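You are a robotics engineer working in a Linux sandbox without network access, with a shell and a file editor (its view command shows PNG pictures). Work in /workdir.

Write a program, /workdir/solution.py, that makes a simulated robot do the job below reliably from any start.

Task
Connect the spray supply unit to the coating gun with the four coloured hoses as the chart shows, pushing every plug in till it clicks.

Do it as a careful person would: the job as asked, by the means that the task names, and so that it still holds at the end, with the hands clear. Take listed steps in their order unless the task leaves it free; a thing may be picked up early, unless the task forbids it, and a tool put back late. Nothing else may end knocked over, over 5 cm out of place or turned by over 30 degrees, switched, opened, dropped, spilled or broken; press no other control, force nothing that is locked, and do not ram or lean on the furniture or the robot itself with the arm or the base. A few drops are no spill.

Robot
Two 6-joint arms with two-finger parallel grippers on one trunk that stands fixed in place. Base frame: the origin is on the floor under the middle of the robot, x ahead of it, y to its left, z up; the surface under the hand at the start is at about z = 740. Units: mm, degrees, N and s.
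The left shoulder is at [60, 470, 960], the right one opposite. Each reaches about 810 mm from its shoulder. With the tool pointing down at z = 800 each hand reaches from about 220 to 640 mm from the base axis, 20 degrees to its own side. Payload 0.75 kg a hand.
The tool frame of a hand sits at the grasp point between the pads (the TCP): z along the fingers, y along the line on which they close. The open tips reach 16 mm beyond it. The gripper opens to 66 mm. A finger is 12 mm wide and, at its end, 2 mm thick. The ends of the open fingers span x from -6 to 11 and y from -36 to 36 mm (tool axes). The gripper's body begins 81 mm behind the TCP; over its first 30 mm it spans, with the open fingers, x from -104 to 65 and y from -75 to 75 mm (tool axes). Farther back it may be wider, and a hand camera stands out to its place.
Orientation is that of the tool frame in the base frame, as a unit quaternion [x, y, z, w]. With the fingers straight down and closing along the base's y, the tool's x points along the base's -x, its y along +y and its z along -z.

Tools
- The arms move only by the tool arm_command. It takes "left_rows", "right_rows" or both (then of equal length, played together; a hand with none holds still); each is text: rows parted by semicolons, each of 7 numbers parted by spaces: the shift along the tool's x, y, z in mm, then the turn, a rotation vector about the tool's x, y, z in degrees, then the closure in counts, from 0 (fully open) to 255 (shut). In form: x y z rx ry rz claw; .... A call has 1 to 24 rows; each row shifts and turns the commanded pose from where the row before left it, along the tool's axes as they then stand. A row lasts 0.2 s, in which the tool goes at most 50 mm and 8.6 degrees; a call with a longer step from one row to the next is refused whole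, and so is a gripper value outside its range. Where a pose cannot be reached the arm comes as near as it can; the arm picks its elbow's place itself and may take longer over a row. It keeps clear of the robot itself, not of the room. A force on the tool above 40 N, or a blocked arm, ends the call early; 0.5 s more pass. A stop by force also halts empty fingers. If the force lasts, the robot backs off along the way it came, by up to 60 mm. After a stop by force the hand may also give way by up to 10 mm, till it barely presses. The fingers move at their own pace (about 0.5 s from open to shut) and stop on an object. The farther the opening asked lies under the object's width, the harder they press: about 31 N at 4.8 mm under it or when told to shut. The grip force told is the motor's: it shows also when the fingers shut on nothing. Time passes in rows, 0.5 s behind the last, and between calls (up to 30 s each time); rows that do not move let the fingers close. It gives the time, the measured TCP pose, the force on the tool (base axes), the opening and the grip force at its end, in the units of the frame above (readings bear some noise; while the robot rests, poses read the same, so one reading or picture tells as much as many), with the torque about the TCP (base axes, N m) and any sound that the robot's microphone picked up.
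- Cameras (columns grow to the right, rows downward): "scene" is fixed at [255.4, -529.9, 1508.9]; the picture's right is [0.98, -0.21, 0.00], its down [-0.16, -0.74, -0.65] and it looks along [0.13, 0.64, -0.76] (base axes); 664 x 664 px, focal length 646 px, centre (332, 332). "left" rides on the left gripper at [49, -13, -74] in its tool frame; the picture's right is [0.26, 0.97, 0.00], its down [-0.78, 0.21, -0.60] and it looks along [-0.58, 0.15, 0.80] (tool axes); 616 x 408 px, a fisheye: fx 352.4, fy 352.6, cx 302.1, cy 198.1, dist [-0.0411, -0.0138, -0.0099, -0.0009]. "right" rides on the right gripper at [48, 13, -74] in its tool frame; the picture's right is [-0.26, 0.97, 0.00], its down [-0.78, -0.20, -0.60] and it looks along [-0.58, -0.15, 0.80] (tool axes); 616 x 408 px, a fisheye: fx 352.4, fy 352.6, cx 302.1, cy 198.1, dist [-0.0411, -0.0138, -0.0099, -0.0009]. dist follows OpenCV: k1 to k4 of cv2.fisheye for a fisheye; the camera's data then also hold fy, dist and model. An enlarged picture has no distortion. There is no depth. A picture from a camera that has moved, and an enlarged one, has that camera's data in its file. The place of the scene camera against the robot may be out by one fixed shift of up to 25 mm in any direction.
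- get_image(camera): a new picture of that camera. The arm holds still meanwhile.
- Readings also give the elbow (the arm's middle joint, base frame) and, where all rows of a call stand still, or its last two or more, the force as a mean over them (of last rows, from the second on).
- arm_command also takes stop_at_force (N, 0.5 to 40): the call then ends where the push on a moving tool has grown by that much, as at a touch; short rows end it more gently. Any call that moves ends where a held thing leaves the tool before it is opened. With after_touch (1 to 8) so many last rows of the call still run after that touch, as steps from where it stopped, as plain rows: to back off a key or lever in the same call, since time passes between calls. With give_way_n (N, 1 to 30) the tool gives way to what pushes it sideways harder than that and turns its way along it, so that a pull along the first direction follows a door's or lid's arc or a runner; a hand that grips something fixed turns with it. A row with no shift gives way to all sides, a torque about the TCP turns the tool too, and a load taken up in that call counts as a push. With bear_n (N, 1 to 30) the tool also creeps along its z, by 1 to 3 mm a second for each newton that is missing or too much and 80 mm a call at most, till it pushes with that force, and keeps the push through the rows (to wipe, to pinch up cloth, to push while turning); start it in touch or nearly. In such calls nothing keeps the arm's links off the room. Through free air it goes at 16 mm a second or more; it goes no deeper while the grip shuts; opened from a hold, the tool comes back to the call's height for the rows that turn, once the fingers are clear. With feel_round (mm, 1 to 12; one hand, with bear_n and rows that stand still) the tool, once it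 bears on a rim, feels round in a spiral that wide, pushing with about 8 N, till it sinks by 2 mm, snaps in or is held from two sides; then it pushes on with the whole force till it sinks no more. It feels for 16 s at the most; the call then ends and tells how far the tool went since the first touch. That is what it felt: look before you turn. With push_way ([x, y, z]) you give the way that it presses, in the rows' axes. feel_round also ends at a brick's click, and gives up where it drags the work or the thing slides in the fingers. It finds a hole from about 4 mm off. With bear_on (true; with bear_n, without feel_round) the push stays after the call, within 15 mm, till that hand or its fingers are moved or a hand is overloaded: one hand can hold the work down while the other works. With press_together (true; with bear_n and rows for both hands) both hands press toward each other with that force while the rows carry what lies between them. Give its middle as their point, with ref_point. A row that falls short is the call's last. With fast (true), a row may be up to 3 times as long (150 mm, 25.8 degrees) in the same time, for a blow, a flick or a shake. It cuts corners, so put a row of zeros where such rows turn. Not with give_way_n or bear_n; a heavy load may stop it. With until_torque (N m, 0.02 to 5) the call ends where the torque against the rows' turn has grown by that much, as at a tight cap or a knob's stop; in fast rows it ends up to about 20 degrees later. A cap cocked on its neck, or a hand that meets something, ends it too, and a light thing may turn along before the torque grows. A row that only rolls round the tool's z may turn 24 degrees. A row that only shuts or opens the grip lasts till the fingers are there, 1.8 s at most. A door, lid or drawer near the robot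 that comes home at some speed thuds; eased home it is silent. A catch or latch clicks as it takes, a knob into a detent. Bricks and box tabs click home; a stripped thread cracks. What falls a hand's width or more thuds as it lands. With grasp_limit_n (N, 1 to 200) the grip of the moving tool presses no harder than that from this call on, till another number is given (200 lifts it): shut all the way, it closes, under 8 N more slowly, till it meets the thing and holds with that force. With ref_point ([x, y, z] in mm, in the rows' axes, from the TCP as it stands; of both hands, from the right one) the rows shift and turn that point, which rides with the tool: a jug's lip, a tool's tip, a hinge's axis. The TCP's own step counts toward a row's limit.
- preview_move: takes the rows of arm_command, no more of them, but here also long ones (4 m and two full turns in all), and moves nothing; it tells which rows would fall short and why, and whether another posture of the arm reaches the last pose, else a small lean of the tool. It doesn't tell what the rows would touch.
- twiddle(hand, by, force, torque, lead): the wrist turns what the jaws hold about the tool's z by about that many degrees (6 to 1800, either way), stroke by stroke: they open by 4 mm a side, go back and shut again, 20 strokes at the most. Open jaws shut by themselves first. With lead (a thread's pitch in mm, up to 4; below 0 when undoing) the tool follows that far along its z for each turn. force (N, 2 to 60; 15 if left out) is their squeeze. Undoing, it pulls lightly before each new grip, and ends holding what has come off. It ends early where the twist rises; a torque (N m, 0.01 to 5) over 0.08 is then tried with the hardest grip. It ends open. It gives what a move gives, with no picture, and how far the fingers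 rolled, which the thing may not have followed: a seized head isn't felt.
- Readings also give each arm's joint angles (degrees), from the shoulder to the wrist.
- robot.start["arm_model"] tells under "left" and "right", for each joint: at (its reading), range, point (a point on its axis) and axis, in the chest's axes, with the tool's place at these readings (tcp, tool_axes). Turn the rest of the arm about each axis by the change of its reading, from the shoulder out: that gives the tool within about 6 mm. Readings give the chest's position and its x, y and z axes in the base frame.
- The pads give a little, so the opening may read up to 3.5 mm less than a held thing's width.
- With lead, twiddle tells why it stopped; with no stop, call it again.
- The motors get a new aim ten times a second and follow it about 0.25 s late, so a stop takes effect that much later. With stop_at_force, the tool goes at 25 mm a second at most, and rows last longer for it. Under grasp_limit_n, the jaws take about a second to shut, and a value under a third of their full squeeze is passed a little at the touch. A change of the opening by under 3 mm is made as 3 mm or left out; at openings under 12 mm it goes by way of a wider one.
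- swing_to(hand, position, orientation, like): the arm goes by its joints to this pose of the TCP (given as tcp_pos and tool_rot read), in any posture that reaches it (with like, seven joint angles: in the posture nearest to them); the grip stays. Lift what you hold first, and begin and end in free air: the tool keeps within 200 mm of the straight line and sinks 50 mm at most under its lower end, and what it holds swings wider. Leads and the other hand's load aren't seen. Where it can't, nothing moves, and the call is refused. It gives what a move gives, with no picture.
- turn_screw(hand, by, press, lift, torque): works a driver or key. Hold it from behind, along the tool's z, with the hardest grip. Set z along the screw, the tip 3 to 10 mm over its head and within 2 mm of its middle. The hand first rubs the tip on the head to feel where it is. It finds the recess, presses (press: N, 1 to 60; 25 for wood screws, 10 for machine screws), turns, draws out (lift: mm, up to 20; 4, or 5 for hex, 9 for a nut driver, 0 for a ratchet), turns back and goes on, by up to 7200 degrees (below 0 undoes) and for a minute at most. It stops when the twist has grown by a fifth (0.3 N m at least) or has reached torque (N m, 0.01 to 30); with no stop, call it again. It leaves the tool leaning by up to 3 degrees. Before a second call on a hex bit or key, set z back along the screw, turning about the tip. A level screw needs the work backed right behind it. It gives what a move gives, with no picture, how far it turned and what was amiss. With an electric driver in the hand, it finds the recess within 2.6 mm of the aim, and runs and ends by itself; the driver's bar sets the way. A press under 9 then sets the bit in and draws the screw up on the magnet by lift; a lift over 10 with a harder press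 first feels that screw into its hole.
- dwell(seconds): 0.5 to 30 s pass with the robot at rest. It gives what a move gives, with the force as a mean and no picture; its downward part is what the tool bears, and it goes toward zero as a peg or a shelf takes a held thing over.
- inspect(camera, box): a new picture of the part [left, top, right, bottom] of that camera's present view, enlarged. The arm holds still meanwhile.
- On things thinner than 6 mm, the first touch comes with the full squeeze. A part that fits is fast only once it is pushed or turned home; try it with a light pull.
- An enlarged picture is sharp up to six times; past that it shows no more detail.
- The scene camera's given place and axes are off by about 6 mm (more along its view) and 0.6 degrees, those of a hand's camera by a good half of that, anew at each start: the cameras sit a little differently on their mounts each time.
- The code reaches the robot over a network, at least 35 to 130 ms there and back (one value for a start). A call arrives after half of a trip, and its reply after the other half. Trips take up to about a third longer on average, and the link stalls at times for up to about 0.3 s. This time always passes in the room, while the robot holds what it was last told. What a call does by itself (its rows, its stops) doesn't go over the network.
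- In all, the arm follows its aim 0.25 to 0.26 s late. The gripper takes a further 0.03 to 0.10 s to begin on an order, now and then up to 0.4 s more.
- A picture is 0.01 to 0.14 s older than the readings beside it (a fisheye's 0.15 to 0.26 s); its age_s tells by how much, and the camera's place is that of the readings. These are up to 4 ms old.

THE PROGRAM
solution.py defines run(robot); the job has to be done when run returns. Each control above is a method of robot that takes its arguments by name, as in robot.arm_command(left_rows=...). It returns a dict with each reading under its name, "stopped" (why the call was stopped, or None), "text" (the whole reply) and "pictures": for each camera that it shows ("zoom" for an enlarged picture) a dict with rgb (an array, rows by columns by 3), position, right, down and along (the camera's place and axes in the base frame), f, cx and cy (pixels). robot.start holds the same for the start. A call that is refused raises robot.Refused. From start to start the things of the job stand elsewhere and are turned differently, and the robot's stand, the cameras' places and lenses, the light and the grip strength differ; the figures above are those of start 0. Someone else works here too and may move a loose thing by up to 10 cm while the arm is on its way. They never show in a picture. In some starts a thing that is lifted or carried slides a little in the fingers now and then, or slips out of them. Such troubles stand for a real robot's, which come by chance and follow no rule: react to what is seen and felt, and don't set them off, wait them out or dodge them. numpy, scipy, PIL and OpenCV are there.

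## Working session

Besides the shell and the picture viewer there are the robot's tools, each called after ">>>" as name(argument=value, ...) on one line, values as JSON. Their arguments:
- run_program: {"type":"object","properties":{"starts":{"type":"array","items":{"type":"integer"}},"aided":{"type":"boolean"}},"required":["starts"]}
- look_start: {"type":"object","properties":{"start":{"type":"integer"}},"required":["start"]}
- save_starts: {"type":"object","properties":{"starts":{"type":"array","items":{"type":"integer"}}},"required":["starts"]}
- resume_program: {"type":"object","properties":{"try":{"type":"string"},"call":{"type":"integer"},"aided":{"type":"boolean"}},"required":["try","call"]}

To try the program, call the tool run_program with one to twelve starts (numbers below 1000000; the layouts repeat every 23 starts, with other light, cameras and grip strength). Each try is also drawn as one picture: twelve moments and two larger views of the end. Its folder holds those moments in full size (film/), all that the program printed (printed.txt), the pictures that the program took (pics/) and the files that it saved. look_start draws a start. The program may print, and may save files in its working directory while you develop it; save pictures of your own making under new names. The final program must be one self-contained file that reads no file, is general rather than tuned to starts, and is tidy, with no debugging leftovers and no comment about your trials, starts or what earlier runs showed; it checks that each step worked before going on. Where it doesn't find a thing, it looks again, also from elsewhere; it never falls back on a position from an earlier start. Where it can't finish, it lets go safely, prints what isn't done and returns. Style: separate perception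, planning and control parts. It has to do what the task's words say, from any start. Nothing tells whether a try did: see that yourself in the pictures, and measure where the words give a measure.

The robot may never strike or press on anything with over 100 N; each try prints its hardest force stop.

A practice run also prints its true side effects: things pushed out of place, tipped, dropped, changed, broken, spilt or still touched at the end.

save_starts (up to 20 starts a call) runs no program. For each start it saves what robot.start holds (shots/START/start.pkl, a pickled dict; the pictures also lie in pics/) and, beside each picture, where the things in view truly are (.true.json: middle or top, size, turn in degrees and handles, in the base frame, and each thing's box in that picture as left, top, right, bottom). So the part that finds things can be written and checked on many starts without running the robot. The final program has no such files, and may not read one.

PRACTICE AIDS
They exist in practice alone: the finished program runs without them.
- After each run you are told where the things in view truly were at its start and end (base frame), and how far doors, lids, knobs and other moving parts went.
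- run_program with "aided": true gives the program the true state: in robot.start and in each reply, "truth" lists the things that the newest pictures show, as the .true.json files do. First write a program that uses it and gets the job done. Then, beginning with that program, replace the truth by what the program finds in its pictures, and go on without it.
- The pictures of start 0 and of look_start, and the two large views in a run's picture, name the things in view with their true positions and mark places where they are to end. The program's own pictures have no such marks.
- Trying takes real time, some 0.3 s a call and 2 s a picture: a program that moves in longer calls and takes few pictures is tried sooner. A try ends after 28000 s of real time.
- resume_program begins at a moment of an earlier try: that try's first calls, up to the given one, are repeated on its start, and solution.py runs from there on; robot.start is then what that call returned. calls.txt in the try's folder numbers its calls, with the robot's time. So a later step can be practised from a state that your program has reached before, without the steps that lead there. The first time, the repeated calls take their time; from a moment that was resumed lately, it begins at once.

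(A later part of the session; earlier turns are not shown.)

>>> run_program(starts=[1012,1024,1025,1026,1027,1028,1029,1030,1031,1032,1033,1034])

```text
start 1012: the program ran to its end; ended at 518 s after 337 calls; force stops 6, the hardest at 40 N; side effects: none; picture: runs/040_start1012/film.png
truly, at the start (base frame, mm): blue spray hose middle [459.0, 17.0, 744.0]; blue hose plug middle [479.0, 273.0, 747.0], turned -5.0 degrees; blue hose plug middle [439.0, -240.0, 747.0], turned 176.0 degrees; yellow spray hose middle [299.0, 88.0, 744.0]; yellow hose plug middle [302.0, 345.0, 747.0], turned -1.0 degrees; yellow hose plug middle [296.0, -169.0, 747.0], turned 179.0 degrees; red spray hose middle [431.0, 92.0, 744.0]; red hose plug middle [444.0, 348.0, 747.0], turned 2.0 degrees; red hose plug middle [408.0, -164.0, 747.0], turned 177.0 degrees; white spray hose middle [401.0, 160.0, 746.0]; white hose plug middle [369.0, 415.0, 748.0], turned -178.0 degrees; white hose plug middle [468.0, -86.0, 748.0], turned 19.0 degrees
truly, at the end (base frame, mm): blue spray hose middle [390.0, 144.0, 764.0]; blue hose plug middle [493.0, 313.0, 790.0], turned -88.0 degrees; blue hose plug middle [494.0, -23.0, 790.0], turned -90.0 degrees; yellow spray hose middle [376.0, 148.0, 766.0]; yellow hose plug middle [493.0, 268.0, 790.0], turned -90.0 degrees; yellow hose plug middle [494.0, 68.0, 790.0], turned -88.0 degrees; red spray hose middle [386.0, 96.0, 766.0]; red hose plug middle [494.0, 222.0, 790.0], turned -90.0 degrees; red hose plug middle [494.0, -68.0, 790.0], turned -92.0 degrees; white spray hose middle [365.0, 92.0, 770.0]; white hose plug middle [494.0, 176.0, 790.0], turned 90.0 degrees; white hose plug middle [494.0,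 23.0, 790.0], turned 90.0 degrees; basket top plate middle [402.0, -450.0, 752.0], turned -90.0 degrees; basket frame middle [492.0, -620.0, 788.0], turned -90.0 degrees; brass basket nut middle [512.0, -480.0, 746.0], turned 90.0 degrees; brass basket nut middle [512.0, -425.0, 746.0], turned 90.0 degrees
real 1308 s from 21:38:57, sim 518 s, 337 calls {'arm_command': array([190. , 738.7]), 'get_image': array([ 52. , 192.1]), 'inspect': array([ 58. , 199.7]), 'preview_move': array([17. , 26.6]), 'swing_to': array([20. , 30.4])}

start 1024: the program ran to its end; ended at 468 s after 294 calls; force stops 9, the hardest at 40 N; side effects: none; picture: runs/040_start1024/film.png
truly, at the start (base frame, mm): blue spray hose middle [457.0, 195.0, 744.0]; blue hose plug middle [490.0, 449.0, 747.0], turned -5.0 degrees; blue hose plug middle [434.0, -61.0, 747.0], turned -178.0 degrees; yellow spray hose middle [345.0, 89.0, 744.0]; yellow hose plug middle [352.0, 346.0, 747.0], turned -1.0 degrees; yellow hose plug middle [339.0, -167.0, 747.0], turned 179.0 degrees; red spray hose middle [519.0, 125.0, 748.0]; red hose plug middle [428.0, 362.0, 748.0], turned 32.0 degrees; red hose plug middle [542.0, -126.0, 747.0], turned 173.0 degrees; white spray hose middle [407.0, 80.0, 744.0]; white hose plug middle [404.0, 337.0, 747.0], turned 1.0 degrees; white hose plug middle [409.0, -176.0, 747.0], turned -179.0 degrees
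truly, at the end (base frame, mm): blue spray hose middle [437.0, 147.0, 768.0]; blue hose plug middle [543.0, 313.0, 790.0], turned -87.0 degrees; blue hose plug middle [543.0, -22.0, 790.0], turned -94.0 degrees; yellow spray hose middle [428.0, 141.0, 770.0]; yellow hose plug middle [543.0, 268.0, 789.0], turned -89.0 degrees; yellow hose plug middle [544.0, 68.0, 790.0], turned -88.0 degrees; red spray hose middle [434.0, 91.0, 764.0]; red hose plug middle [544.0, 222.0, 790.0], turned -89.0 degrees; red hose plug middle [544.0, -69.0, 790.0], turned -90.0 degrees; white spray hose middle [415.0, 105.0, 767.0]; white hose plug middle [544.0, 176.0, 790.0], turned -91.0 degrees; white hose plug middle [543.0, 22.0, 790.0], turned -89.0 degrees; basket top plate middle [452.0, -450.0, 752.0], turned -90.0 degrees; basket frame middle [542.0, -620.0, 788.0], turned -90.0 degrees; brass basket nut middle [562.0, -480.0, 746.0], turned 90.0 degrees; brass basket nut middle [562.0, -425.0, 746.0], turned 90.0 degrees
real 1237 s from 21:39:57, sim 468 s, 294 calls {'arm_command': array([163. , 688.7]), 'get_image': array([ 41. , 166.9]), 'inspect': array([ 54. , 208.7]), 'preview_move': array([18. , 26.4]), 'swing_to': array([18. , 29.4])}

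start 1025: the program ran to its end; ended at 454 s after 299 calls; force stops 7, the hardest at 40 N; side effects: none; picture: runs/040_start1025/film.png
truly, at the start (base frame, mm): blue spray hose middle [421.0, 42.0, 744.0]; blue hose plug middle [460.0, 296.0, 747.0], turned -7.0 degrees; blue hose plug middle [404.0, -214.0, 747.0], turned -179.0 degrees; yellow spray hose middle [285.0, 130.0, 744.0]; yellow hose plug middle [289.0, 387.0, 747.0], turned -1.0 degrees; yellow hose plug middle [282.0, -126.0, 747.0], turned 179.0 degrees; red spray hose middle [430.0, 75.0, 746.0]; red hose plug middle [393.0, 329.0, 748.0], turned 6.0 degrees; red hose plug middle [484.0, -176.0, 748.0], turned -170.0 degrees; white spray hose middle [394.0, 202.0, 744.0]; white hose plug middle [455.0, 452.0, 747.0], turned -14.0 degrees; white hose plug middle [334.0, -47.0, 747.0], turned 166.0 degrees
truly, at the end (base frame, mm): blue spray hose middle [392.0, 141.0, 764.0]; blue hose plug middle [494.0, 314.0, 790.0], turned -90.0 degrees; blue hose plug middle [494.0, -23.0, 790.0], turned -90.0 degrees; yellow spray hose middle [374.0, 143.0, 767.0]; yellow hose plug middle [494.0, 268.0, 790.0], turned -89.0 degrees; yellow hose plug middle [494.0, 69.0, 790.0], turned -89.0 degrees; red spray hose middle [385.0, 97.0, 766.0]; red hose plug middle [493.0, 221.0, 790.0], turned -88.0 degrees; red hose plug middle [494.0, -69.0, 790.0], turned -91.0 degrees; white spray hose middle [365.0, 109.0, 766.0]; white hose plug middle [494.0, 176.0, 790.0], turned -90.0 degrees; white hose plug middle [494.0, 23.0, 790.0], turned -91.0 degrees; basket top plate middle [402.0, -450.0, 752.0], turned -90.0 degrees; basket frame middle [492.0, -620.0, 788.0], turned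 -90.0 degrees; brass basket nut middle [512.0, -480.0, 746.0], turned 90.0 degrees; brass basket nut middle [512.0, -425.0, 746.0], turned 90.0 degrees
real 1168 s from 21:40:07, sim 454 s, 299 calls {'arm_command': array([168. , 656.6]), 'get_image': array([ 42. , 160.2]), 'inspect': array([ 54. , 187.1]), 'preview_move': array([17. , 25.6]), 'swing_to': array([18. , 28.9])}

start 1026: the program ran to its end; ended at 480 s after 301 calls; force stops 9, the hardest at 40 N; side effects: none; picture: runs/040_start1026/film.png
truly, at the start (base frame, mm): blue spray hose middle [388.0, 94.0, 747.0]; blue hose plug middle [403.0, 349.0, 748.0], turned -1.0 degrees; blue hose plug middle [374.0, -160.0, 747.0], turned -178.0 degrees; yellow spray hose middle [278.0, 41.0, 744.0]; yellow hose plug middle [255.0, 297.0, 747.0], turned 5.0 degrees; yellow hose plug middle [302.0, -214.0, 747.0], turned -175.0 degrees; red spray hose middle [390.0, 172.0, 745.0]; red hose plug middle [398.0, 428.0, 747.0], turned -3.0 degrees; red hose plug middle [366.0, -82.0, 748.0], turned 167.0 degrees; white spray hose middle [294.0, 126.0, 744.0]; white hose plug middle [279.0, 382.0, 747.0], turned 3.0 degrees; white hose plug middle [309.0, -131.0, 747.0], turned -177.0 degrees; hose chart middle [678.0, 85.0, 885.0], turned -98.0 degrees; brass basket nut middle [462.0, -320.0, 746.0], turned 90.0 degrees
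truly, at the end (base frame, mm): blue spray hose middle [350.0, 195.0, 765.0]; blue hose plug middle [443.0, 363.0, 790.0], turned -86.0 degrees; blue hose plug middle [444.0, 27.0, 790.0], turned -89.0 degrees; yellow spray hose middle [334.0, 227.0, 770.0]; yellow hose plug middle [444.0, 318.0, 790.0], turned -91.0 degrees; yellow hose plug middle [443.0, 118.0, 790.0], turned -87.0 degrees; red spray hose middle [345.0, 162.0, 771.0]; red hose plug middle [444.0, 272.0, 790.0], turned -91.0 degrees; red hose plug middle [443.0, -18.0, 790.0], turned -94.0 degrees; white spray hose middle [315.0, 158.0, 766.0]; white hose plug middle [444.0, 226.0, 790.0], turned -91.0 degrees; white hose plug middle [444.0, 73.0, 790.0], turned -87.0 degrees; basket top plate middle [352.0, -400.0, 752.0], turned -90.0 degrees; basket frame middle [442.0, -570.0, 788.0], turned -90.0 degrees; glass basket tube middle [372.0, -723.0, 787.0], turned -90.0 degrees; brass basket nut middle [462.0, -430.0, 746.0], turned 90.0 degrees
real 1292 s from 21:38:55, sim 480 s, 301 calls {'arm_command': array([174. , 757.1]), 'get_image': array([ 42. , 171.4]), 'inspect': array([ 54. , 202.6]), 'preview_move': array([14. , 23.5]), 'swing_to': array([17. , 27.7])}

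start 1027: the program ran to its end; ended at 520 s after 329 calls; force stops 7, the hardest at 40 N; side effects: none; picture: runs/040_start1027/film.png
truly, at the start (base frame, mm): blue spray hose middle [475.0, -82.0, 744.0]; blue hose plug middle [454.0, 172.0, 747.0], turned -3.0 degrees; blue hose plug middle [512.0, -335.0, 747.0], turned -173.0 degrees; yellow spray hose middle [320.0, -52.0, 744.0]; yellow hose plug middle [291.0, 203.0, 747.0], turned 6.0 degrees; yellow hose plug middle [348.0, -308.0, 747.0], turned -174.0 degrees; red spray hose middle [486.0, 82.0, 745.0]; red hose plug middle [513.0, 337.0, 747.0], turned -5.0 degrees; red hose plug middle [424.0, -163.0, 748.0], turned 156.0 degrees; white spray hose middle [376.0, -32.0, 744.0]; white hose plug middle [347.0, 223.0, 747.0], turned 6.0 degrees; white hose plug middle [405.0, -287.0, 747.0], turned -174.0 degrees
truly, at the end (base frame, mm): blue spray hose middle [389.0, 42.0, 764.0]; blue hose plug middle [493.0, 213.0, 790.0], turned -87.0 degrees; blue hose plug middle [494.0, -123.0, 790.0], turned -90.0 degrees; yellow spray hose middle [377.0, 55.0, 769.0]; yellow hose plug middle [494.0, 168.0, 790.0], turned -90.0 degrees; yellow hose plug middle [494.0, -31.0, 790.0], turned -88.0 degrees; red spray hose middle [387.0, -2.0, 765.0]; red hose plug middle [493.0, 121.0, 790.0], turned -88.0 degrees; red hose plug middle [493.0, -168.0, 790.0], turned -93.0 degrees; white spray hose middle [365.0, 9.0, 766.0]; white hose plug middle [494.0, 76.0, 790.0], turned -90.0 degrees; white hose plug middle [494.0, -77.0, 790.0], turned -89.0 degrees; basket top plate middle [402.0, -550.0, 752.0], turned -90.0 degrees; brass basket nut middle [512.0, -525.0, 746.0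], turned 90.0 degrees; brass basket nut middle [512.0, -470.0, 746.0], turned 90.0 degrees; brass basket nut middle [512.0, -580.0, 746.0], turned 90.0 degrees
real 1211 s from 21:41:17, sim 520 s, 329 calls {'arm_command': array([192. , 699.8]), 'get_image': array([ 48. , 175.6]), 'inspect': array([ 54. , 176.7]), 'preview_move': array([17. , 24.8]), 'swing_to': array([18. , 25.3])}

start 1028: the program ran to its end; ended at 610 s after 369 calls; force stops 11, the hardest at 40 N; side effects: none; picture: runs/040_start1028/film.png
truly, at the start (base frame, mm): blue spray hose middle [405.0, 76.0, 745.0]; blue hose plug middle [394.0, 332.0, 747.0], turned 2.0 degrees; blue hose plug middle [410.0, -180.0, 747.0], turned 179.0 degrees; yellow spray hose middle [246.0, 188.0, 744.0]; yellow hose plug middle [254.0, 444.0, 747.0], turned -2.0 degrees; yellow hose plug middle [237.0, -69.0, 747.0], turned 178.0 degrees; red spray hose middle [419.0, 208.0, 744.0]; red hose plug middle [451.0, 462.0, 747.0], turned -8.0 degrees; red hose plug middle [367.0, -41.0, 747.0], turned 164.0 degrees; white spray hose middle [332.0, 225.0, 744.0]; white hose plug middle [366.0, 479.0, 747.0], turned -8.0 degrees; white hose plug middle [298.0, -30.0, 747.0], turned 172.0 degrees
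truly, at the end (base frame, mm): blue spray hose middle [340.0, 194.0, 764.0]; blue hose plug middle [443.0, 363.0, 790.0], turned -87.0 degrees; blue hose plug middle [443.0, 27.0, 789.0], turned -91.0 degrees; yellow spray hose middle [320.0, 199.0, 767.0]; yellow hose plug middle [444.0, 318.0, 790.0], turned -89.0 degrees; yellow hose plug middle [444.0, 119.0, 790.0], turned -89.0 degrees; red spray hose middle [341.0, 152.0, 764.0]; red hose plug middle [443.0, 272.0, 789.0], turned -90.0 degrees; red hose plug middle [444.0, -18.0, 790.0], turned -93.0 degrees; white spray hose middle [314.0, 149.0, 768.0]; white hose plug middle [444.0, 226.0, 790.0], turned -90.0 degrees; white hose plug middle [444.0, 73.0, 790.0], turned -89.0 degrees; basket top plate middle [352.0, -400.0, 752.0], turned -90.0 degrees; basket frame middle [442.0, -570.0, 788.0], turned -90.0 degrees; glass basket tube middle [372.0, -723.0, 787.0], turned -90.0 degrees; brass basket nut middle [462.0, -430.0, 746.0], turned 90.0 degrees
real 1420 s from 21:38:55, sim 610 s, 369 calls {'arm_command': array([216. , 878.9]), 'get_image': array([ 48. , 175.3]), 'inspect': array([ 59. , 181.8]), 'preview_move': array([22. , 31.7]), 'swing_to': array([24. , 35.4])}

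start 1029: the program ran to its end; ended at 443 s after 280 calls; force stops 9, the hardest at 40 N; side effects: none; picture: runs/040_start1029/film.png
truly, at the start (base frame, mm): blue spray hose middle [437.0, -92.0, 744.0]; blue hose plug middle [474.0, 162.0, 747.0], turned 0.0 degrees; blue hose plug middle [388.0, -345.0, 747.0], turned 174.0 degrees; yellow spray hose middle [307.0, -36.0, 745.0]; yellow hose plug middle [355.0, 205.0, 748.0], turned -29.0 degrees; yellow hose plug middle [342.0, -287.0, 747.0], turned -165.0 degrees; red spray hose middle [412.0, -72.0, 745.0]; red hose plug middle [404.0, 183.0, 747.0], turned -3.0 degrees; red hose plug middle [435.0, -328.0, 747.0], turned -175.0 degrees; white spray hose middle [322.0, 77.0, 744.0]; white hose plug middle [284.0, 329.0, 747.0], turned 2.0 degrees; white hose plug middle [392.0, -169.0, 747.0], turned -161.0 degrees
truly, at the end (base frame, mm): blue spray hose middle [391.0, 44.0, 764.0]; blue hose plug middle [494.0, 213.0, 790.0], turned -89.0 degrees; blue hose plug middle [494.0, -123.0, 790.0], turned -91.0 degrees; yellow spray hose middle [377.0, 51.0, 767.0]; yellow hose plug middle [494.0, 168.0, 790.0], turned -91.0 degrees; yellow hose plug middle [494.0, -31.0, 790.0], turned -89.0 degrees; red spray hose middle [387.0, -3.0, 766.0]; red hose plug middle [494.0, 122.0, 790.0], turned -90.0 degrees; red hose plug middle [494.0, -169.0, 790.0], turned -91.0 degrees; white spray hose middle [365.0, 10.0, 765.0]; white hose plug middle [493.0, 76.0, 789.0], turned -91.0 degrees; white hose plug middle [494.0, -77.0, 790.0], turned -89.0 degrees; basket top plate middle [402.0, -550.0, 752.0], turned -90.0 degrees; brass basket nut middle [512.0, -525.0, 746.0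], turned 90.0 degrees; brass basket nut middle [512.0, -470.0, 746.0], turned 90.0 degrees; brass basket nut middle [512.0, -580.0, 746.0], turned 90.0 degrees
real 1144 s from 21:38:55, sim 443 s, 280 calls {'arm_command': array([159. , 653.7]), 'get_image': array([ 38. , 152.4]), 'inspect': array([ 52. , 184.9]), 'preview_move': array([15. , 20.7]), 'swing_to': array([16. , 24.7])}

start 1030: the program ran to its end; ended at 494 s after 319 calls; force stops 6, the hardest at 40 N; side effects: none; picture: runs/040_start1030/film.png
truly, at the start (base frame, mm): blue spray hose middle [413.0, -40.0, 744.0]; blue hose plug middle [366.0, 212.0, 747.0], turned 15.0 degrees; blue hose plug middle [430.0, -295.0, 747.0], turned -179.0 degrees; yellow spray hose middle [291.0, 71.0, 744.0]; yellow hose plug middle [298.0, 328.0, 747.0], turned -2.0 degrees; yellow hose plug middle [284.0, -186.0, 747.0], turned 178.0 degrees; red spray hose middle [446.0, 77.0, 744.0]; red hose plug middle [430.0, 334.0, 747.0], turned 3.0 degrees; red hose plug middle [461.0, -179.0, 747.0], turned -177.0 degrees; white spray hose middle [341.0, 109.0, 744.0]; white hose plug middle [336.0, 365.0, 747.0], turned 1.0 degrees; white hose plug middle [346.0, -148.0, 747.0], turned -179.0 degrees
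truly, at the end (base frame, mm): blue spray hose middle [390.0, 97.0, 765.0]; blue hose plug middle [493.0, 263.0, 790.0], turned -87.0 degrees; blue hose plug middle [494.0, -73.0, 790.0], turned -90.0 degrees; yellow spray hose middle [371.0, 96.0, 766.0]; yellow hose plug middle [494.0, 218.0, 790.0], turned -89.0 degrees; yellow hose plug middle [494.0, 19.0, 790.0], turned -89.0 degrees; red spray hose middle [386.0, 47.0, 764.0]; red hose plug middle [494.0, 172.0, 790.0], turned -89.0 degrees; red hose plug middle [493.0, -118.0, 790.0], turned -93.0 degrees; white spray hose middle [364.0, 46.0, 768.0]; white hose plug middle [494.0, 126.0, 790.0], turned -91.0 degrees; white hose plug middle [494.0, -27.0, 790.0], turned -89.0 degrees; basket top plate middle [402.0, -500.0, 752.0], turned -90.0 degrees; brass basket nut middle [512.0, -475.0, 746.0], turned 90.0 degrees; brass basket nut middle [512.0, -530.0, 746.0], turned 90.0 degrees; brass basket nut middle [512.0, -420.0, 746.0], turned 90.0 degrees
real 1199 s from 21:41:18, sim 494 s, 319 calls {'arm_command': array([181. , 692.3]), 'get_image': array([ 46. , 156.7]), 'inspect': array([ 58., 188.]), 'preview_move': array([16. , 21.7]), 'swing_to': array([18. , 28.2])}

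start 1031: the program ran to its end; ended at 794 s after 514 calls; force stops 33, the hardest at 64 N; side effects: none; picture: runs/040_start1031/film.png
truly, at the start (base frame, mm): blue spray hose middle [382.0, 134.0, 748.0]; blue hose plug middle [336.0, 383.0, 748.0], turned 23.0 degrees; blue hose plug middle [371.0, -120.0, 748.0], turned 177.0 degrees; yellow spray hose middle [246.0, 128.0, 744.0]; yellow hose plug middle [236.0, 385.0, 747.0], turned 2.0 degrees; yellow hose plug middle [256.0, -128.0, 747.0], turned -178.0 degrees; red spray hose middle [417.0, -20.0, 745.0]; red hose plug middle [435.0, 229.0, 748.0], turned -19.0 degrees; red hose plug middle [452.0, -272.0, 748.0], turned -170.0 degrees; white spray hose middle [344.0, 105.0, 744.0]; white hose plug middle [398.0, 356.0, 747.0], turned -12.0 degrees; white hose plug middle [297.0, -147.0, 747.0], turned 169.0 degrees
truly, at the end (base frame, mm): blue spray hose middle [352.0, 96.0, 771.0]; blue hose plug middle [438.0, 280.0, 754.0], turned -72.0 degrees; blue hose plug middle [443.0, -72.0, 790.0], turned -93.0 degrees; yellow spray hose middle [333.0, 83.0, 773.0]; yellow hose plug middle [444.0, 218.0, 790.0], turned -91.0 degrees; yellow hose plug middle [444.0, 18.0, 790.0], turned -87.0 degrees; red spray hose middle [333.0, 24.0, 768.0]; red hose plug middle [444.0, 172.0, 790.0], turned -103.0 degrees; red hose plug middle [444.0, -119.0, 790.0], turned -89.0 degrees; white spray hose middle [316.0, 62.0, 768.0]; white hose plug middle [444.0, 126.0, 790.0], turned -92.0 degrees; white hose plug middle [444.0, -27.0, 790.0], turned -90.0 degrees; basket top plate middle [352.0, -500.0, 752.0], turned -90.0 degrees; brass basket nut middle [462.0, -420.0,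 746.0], turned 90.0 degrees; brass basket nut middle [462.0, -475.0, 746.0], turned 90.0 degrees; brass basket nut middle [462.0, -530.0, 746.0], turned 90.0 degrees
red hose to socket 3 of the supply unit: the plug did not click in
blue hose to socket 1 of the supply unit: the plug lies badly in the fingers
blue hose to socket 1 of the supply unit: the plug was not found
blue hose to socket 1 of the supply unit: the plug was not found
blue hose to socket 1 of the supply unit: the plug was not found
blue hose to socket 1 of the supply unit: the plug was not found
CUT
real 1793 s from 21:41:19, sim 794 s, 514 calls {'arm_command': array([ 314. , 1164.4]), 'get_image': array([101. , 258.2]), 'inspect': array([ 55. , 160.4]), 'preview_move': array([19. , 21.6]), 'swing_to': array([25. , 46.6])}

start 1032: the program ran to its end; ended at 417 s after 273 calls; force stops 5, the hardest at 40 N; side effects: none; picture: runs/040_start1032/film.png
truly, at the start (base frame, mm): blue spray hose middle [415.0, 48.0, 744.0]; blue hose plug middle [407.0, 304.0, 747.0], turned 2.0 degrees; blue hose plug middle [423.0, -209.0, 747.0], turned -178.0 degrees; yellow spray hose middle [273.0, -38.0, 744.0]; yellow hose plug middle [262.0, 219.0, 747.0], turned 3.0 degrees; yellow hose plug middle [289.0, -295.0, 747.0], turned -172.0 degrees; red spray hose middle [382.0, -14.0, 744.0]; red hose plug middle [391.0, 243.0, 747.0], turned -2.0 degrees; red hose plug middle [373.0, -270.0, 747.0], turned 178.0 degrees; white spray hose middle [329.0, 67.0, 744.0]; white hose plug middle [355.0, 322.0, 747.0], turned -7.0 degrees; white hose plug middle [325.0, -190.0, 747.0], turned -174.0 degrees
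truly, at the end (base frame, mm): blue spray hose middle [342.0, 49.0, 766.0]; blue hose plug middle [444.0, 214.0, 790.0], turned -88.0 degrees; blue hose plug middle [444.0, -123.0, 790.0], turned -91.0 degrees; yellow spray hose middle [319.0, 47.0, 767.0]; yellow hose plug middle [443.0, 167.0, 790.0], turned -87.0 degrees; yellow hose plug middle [444.0, -31.0, 790.0], turned -89.0 degrees; red spray hose middle [337.0, -3.0, 767.0]; red hose plug middle [444.0, 122.0, 790.0], turned -90.0 degrees; red hose plug middle [444.0, -169.0, 790.0], turned -90.0 degrees; white spray hose middle [314.0, -1.0, 768.0]; white hose plug middle [443.0, 76.0, 790.0], turned -91.0 degrees; white hose plug middle [444.0, -77.0, 790.0], turned -90.0 degrees; basket top plate middle [352.0, -550.0, 752.0], turned -90.0 degrees; brass basket nut middle [462.0, -525.0, 746.0], turned 90.0 degrees; brass basket nut middle [462.0, -470.0, 746.0], turned 90.0 degrees; brass basket nut middle [462.0, -580.0, 746.0], turned 90.0 degrees
real 1055 s from 21:40:09, sim 417 s, 273 calls {'arm_command': array([153. , 581.8]), 'get_image': array([ 36. , 148.2]), 'inspect': array([ 52. , 181.4]), 'preview_move': array([16. , 21.3]), 'swing_to': array([16. , 20.3])}

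start 1033: the program ran to its end; ended at 489 s after 325 calls; force stops 9, the hardest at 40 N; side effects: none; picture: runs/040_start1033/film.png
truly, at the start (base frame, mm): blue spray hose middle [464.0, 115.0, 746.0]; blue hose plug middle [502.0, 367.0, 747.0], turned 2.0 degrees; blue hose plug middle [373.0, -122.0, 748.0], turned 153.0 degrees; yellow spray hose middle [323.0, -33.0, 744.0]; yellow hose plug middle [297.0, 223.0, 747.0], turned 6.0 degrees; yellow hose plug middle [349.0, -288.0, 747.0], turned -174.0 degrees; red spray hose middle [458.0, 11.0, 744.0]; red hose plug middle [451.0, 267.0, 747.0], turned 6.0 degrees; red hose plug middle [430.0, -242.0, 747.0], turned 172.0 degrees; white spray hose middle [418.0, 77.0, 744.0]; white hose plug middle [407.0, 333.0, 747.0], turned -1.0 degrees; white hose plug middle [455.0, -177.0, 748.0], turned -167.0 degrees
truly, at the end (base frame, mm): blue spray hose middle [391.0, 101.0, 764.0]; blue hose plug middle [494.0, 264.0, 790.0], turned -90.0 degrees; blue hose plug middle [494.0, -72.0, 790.0], turned -92.0 degrees; yellow spray hose middle [376.0, 95.0, 768.0]; yellow hose plug middle [493.0, 218.0, 790.0], turned -89.0 degrees; yellow hose plug middle [494.0, 19.0, 790.0], turned -88.0 degrees; red spray hose middle [381.0, 39.0, 766.0]; red hose plug middle [493.0, 172.0, 790.0], turned -88.0 degrees; red hose plug middle [494.0, -118.0, 790.0], turned -91.0 degrees; white spray hose middle [365.0, 54.0, 766.0]; white hose plug middle [494.0, 126.0, 790.0], turned -91.0 degrees; white hose plug middle [494.0, -27.0, 790.0], turned -90.0 degrees; basket top plate middle [402.0, -500.0, 752.0], turned -90.0 degrees; brass basket nut middle [512.0, -530.0, 746.0],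 turned 90.0 degrees; brass basket nut middle [512.0, -475.0, 746.0], turned 90.0 degrees; brass basket nut middle [512.0, -420.0, 746.0], turned 90.0 degrees
white hose to socket 2 of the gun unit: the plug lies badly in the fingers
real 1209 s from 21:41:12, sim 489 s, 325 calls {'arm_command': array([185. , 690.9]), 'get_image': array([ 41. , 147.1]), 'inspect': array([ 59., 196.]), 'preview_move': array([20. , 28.2]), 'swing_to': array([20. , 30.2])}

start 1034: the program ran to its end; ended at 476 s after 302 calls; force stops 6, the hardest at 40 N; side effects: none; picture: runs/040_start1034/film.png
truly, at the start (base frame, mm): blue spray hose middle [433.0, 28.0, 744.0]; blue hose plug middle [442.0, 277.0, 747.0], turned -14.0 degrees; blue hose plug middle [500.0, -216.0, 747.0], turned -156.0 degrees; yellow spray hose middle [291.0, 142.0, 744.0]; yellow hose plug middle [298.0, 398.0, 747.0], turned -2.0 degrees; yellow hose plug middle [283.0, -115.0, 747.0], turned 178.0 degrees; red spray hose middle [452.0, 15.0, 747.0]; red hose plug middle [477.0, 271.0, 748.0], turned -6.0 degrees; red hose plug middle [421.0, -240.0, 748.0], turned 176.0 degrees; white spray hose middle [362.0, 204.0, 744.0]; white hose plug middle [394.0, 458.0, 747.0], turned -10.0 degrees; white hose plug middle [343.0, -51.0, 747.0], turned 174.0 degrees
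truly, at the end (base frame, mm): blue spray hose middle [388.0, 149.0, 778.0]; blue hose plug middle [494.0, 314.0, 790.0], turned -90.0 degrees; blue hose plug middle [494.0, -23.0, 790.0], turned -90.0 degrees; yellow spray hose middle [375.0, 142.0, 768.0]; yellow hose plug middle [494.0, 268.0, 790.0], turned -89.0 degrees; yellow hose plug middle [494.0, 69.0, 790.0], turned -89.0 degrees; red spray hose middle [380.0, 87.0, 767.0]; red hose plug middle [494.0, 222.0, 790.0], turned -101.0 degrees; red hose plug middle [494.0, -69.0, 789.0], turned -87.0 degrees; white spray hose middle [365.0, 110.0, 768.0]; white hose plug middle [494.0, 176.0, 790.0], turned -90.0 degrees; white hose plug middle [494.0, 23.0, 790.0], turned -90.0 degrees; basket top plate middle [402.0, -450.0, 752.0], turned -90.0 degrees; basket frame middle [492.0, -620.0, 788.0], turned -90.0 degrees; brass basket nut middle [512.0, -480.0, 746.0], turned 90.0 degrees; brass basket nut middle [512.0, -425.0, 746.0], turned 90.0 degrees
real 1209 s from 21:40:02, sim 476 s, 302 calls {'arm_command': array([168. , 669.6]), 'get_image': array([ 45. , 176.7]), 'inspect': array([ 54. , 192.5]), 'preview_move': array([17. , 23.7]), 'swing_to': array([18. , 28.4])}
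```

```bash
cd /workdir; ls; ls parts dev; wc -l parts/*.py; ls runs | tail -30
```

```text
__pycache__
dev
parts
pics
runs
shots
solution.py
start0
tmp
dev:
base.py
calib.py
cam.py
ch.py
cross.py
ed.py
ends.py
exp1.py
exp2.py
exp3.py
exp4.py
exp5.py
expc.py
face.py
fing.py
fing2.py
free.py
h.py
handcal.py
hid.py
kin.py
lags.py
lay.py
lg.sh
mk.sh
mont.py
obsv.py
opn.py
plugm.py
push2.py
push3.py
pushes.py
scan.py
scan2.py
scenecal.py
seat.py
seat2.py
sil.py
so.py
st.py
stiff.py
stiff2.py
t1.py
t2.py
t3.py
t4.py
t5.py
t6.py
t7.py
t8.py
t9.py
trace.py
track.py
wb.py

parts:
00_head.py
10_vision.py
11_chart.py
12_bench.py
20_plan.py
30_arm.py
40_job.py
90_dev.py
   115 parts/00_head.py
   402 parts/10_vision.py
    72 parts/11_chart.py
   138 parts/12_bench.py
   439 parts/20_plan.py
   196 parts/30_arm.py
   495 parts/40_job.py
   156 parts/90_dev.py
  2013 total
036_start117
036_start118
036_start79
036_start90
037_start115
038_start1012
038_start1013
038_start1014
038_start1015
038_start1016
038_start1017
038_start1018
038_start1019
038_start1020
038_start1021
038_start1022
038_start1023
039_start1022
040_start1012
040_start1024
040_start1025
040_start1026
040_start1027
040_start1028
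040_start1029
040_start1030
040_start1031
040_start1032
040_start1033
040_start1034
```

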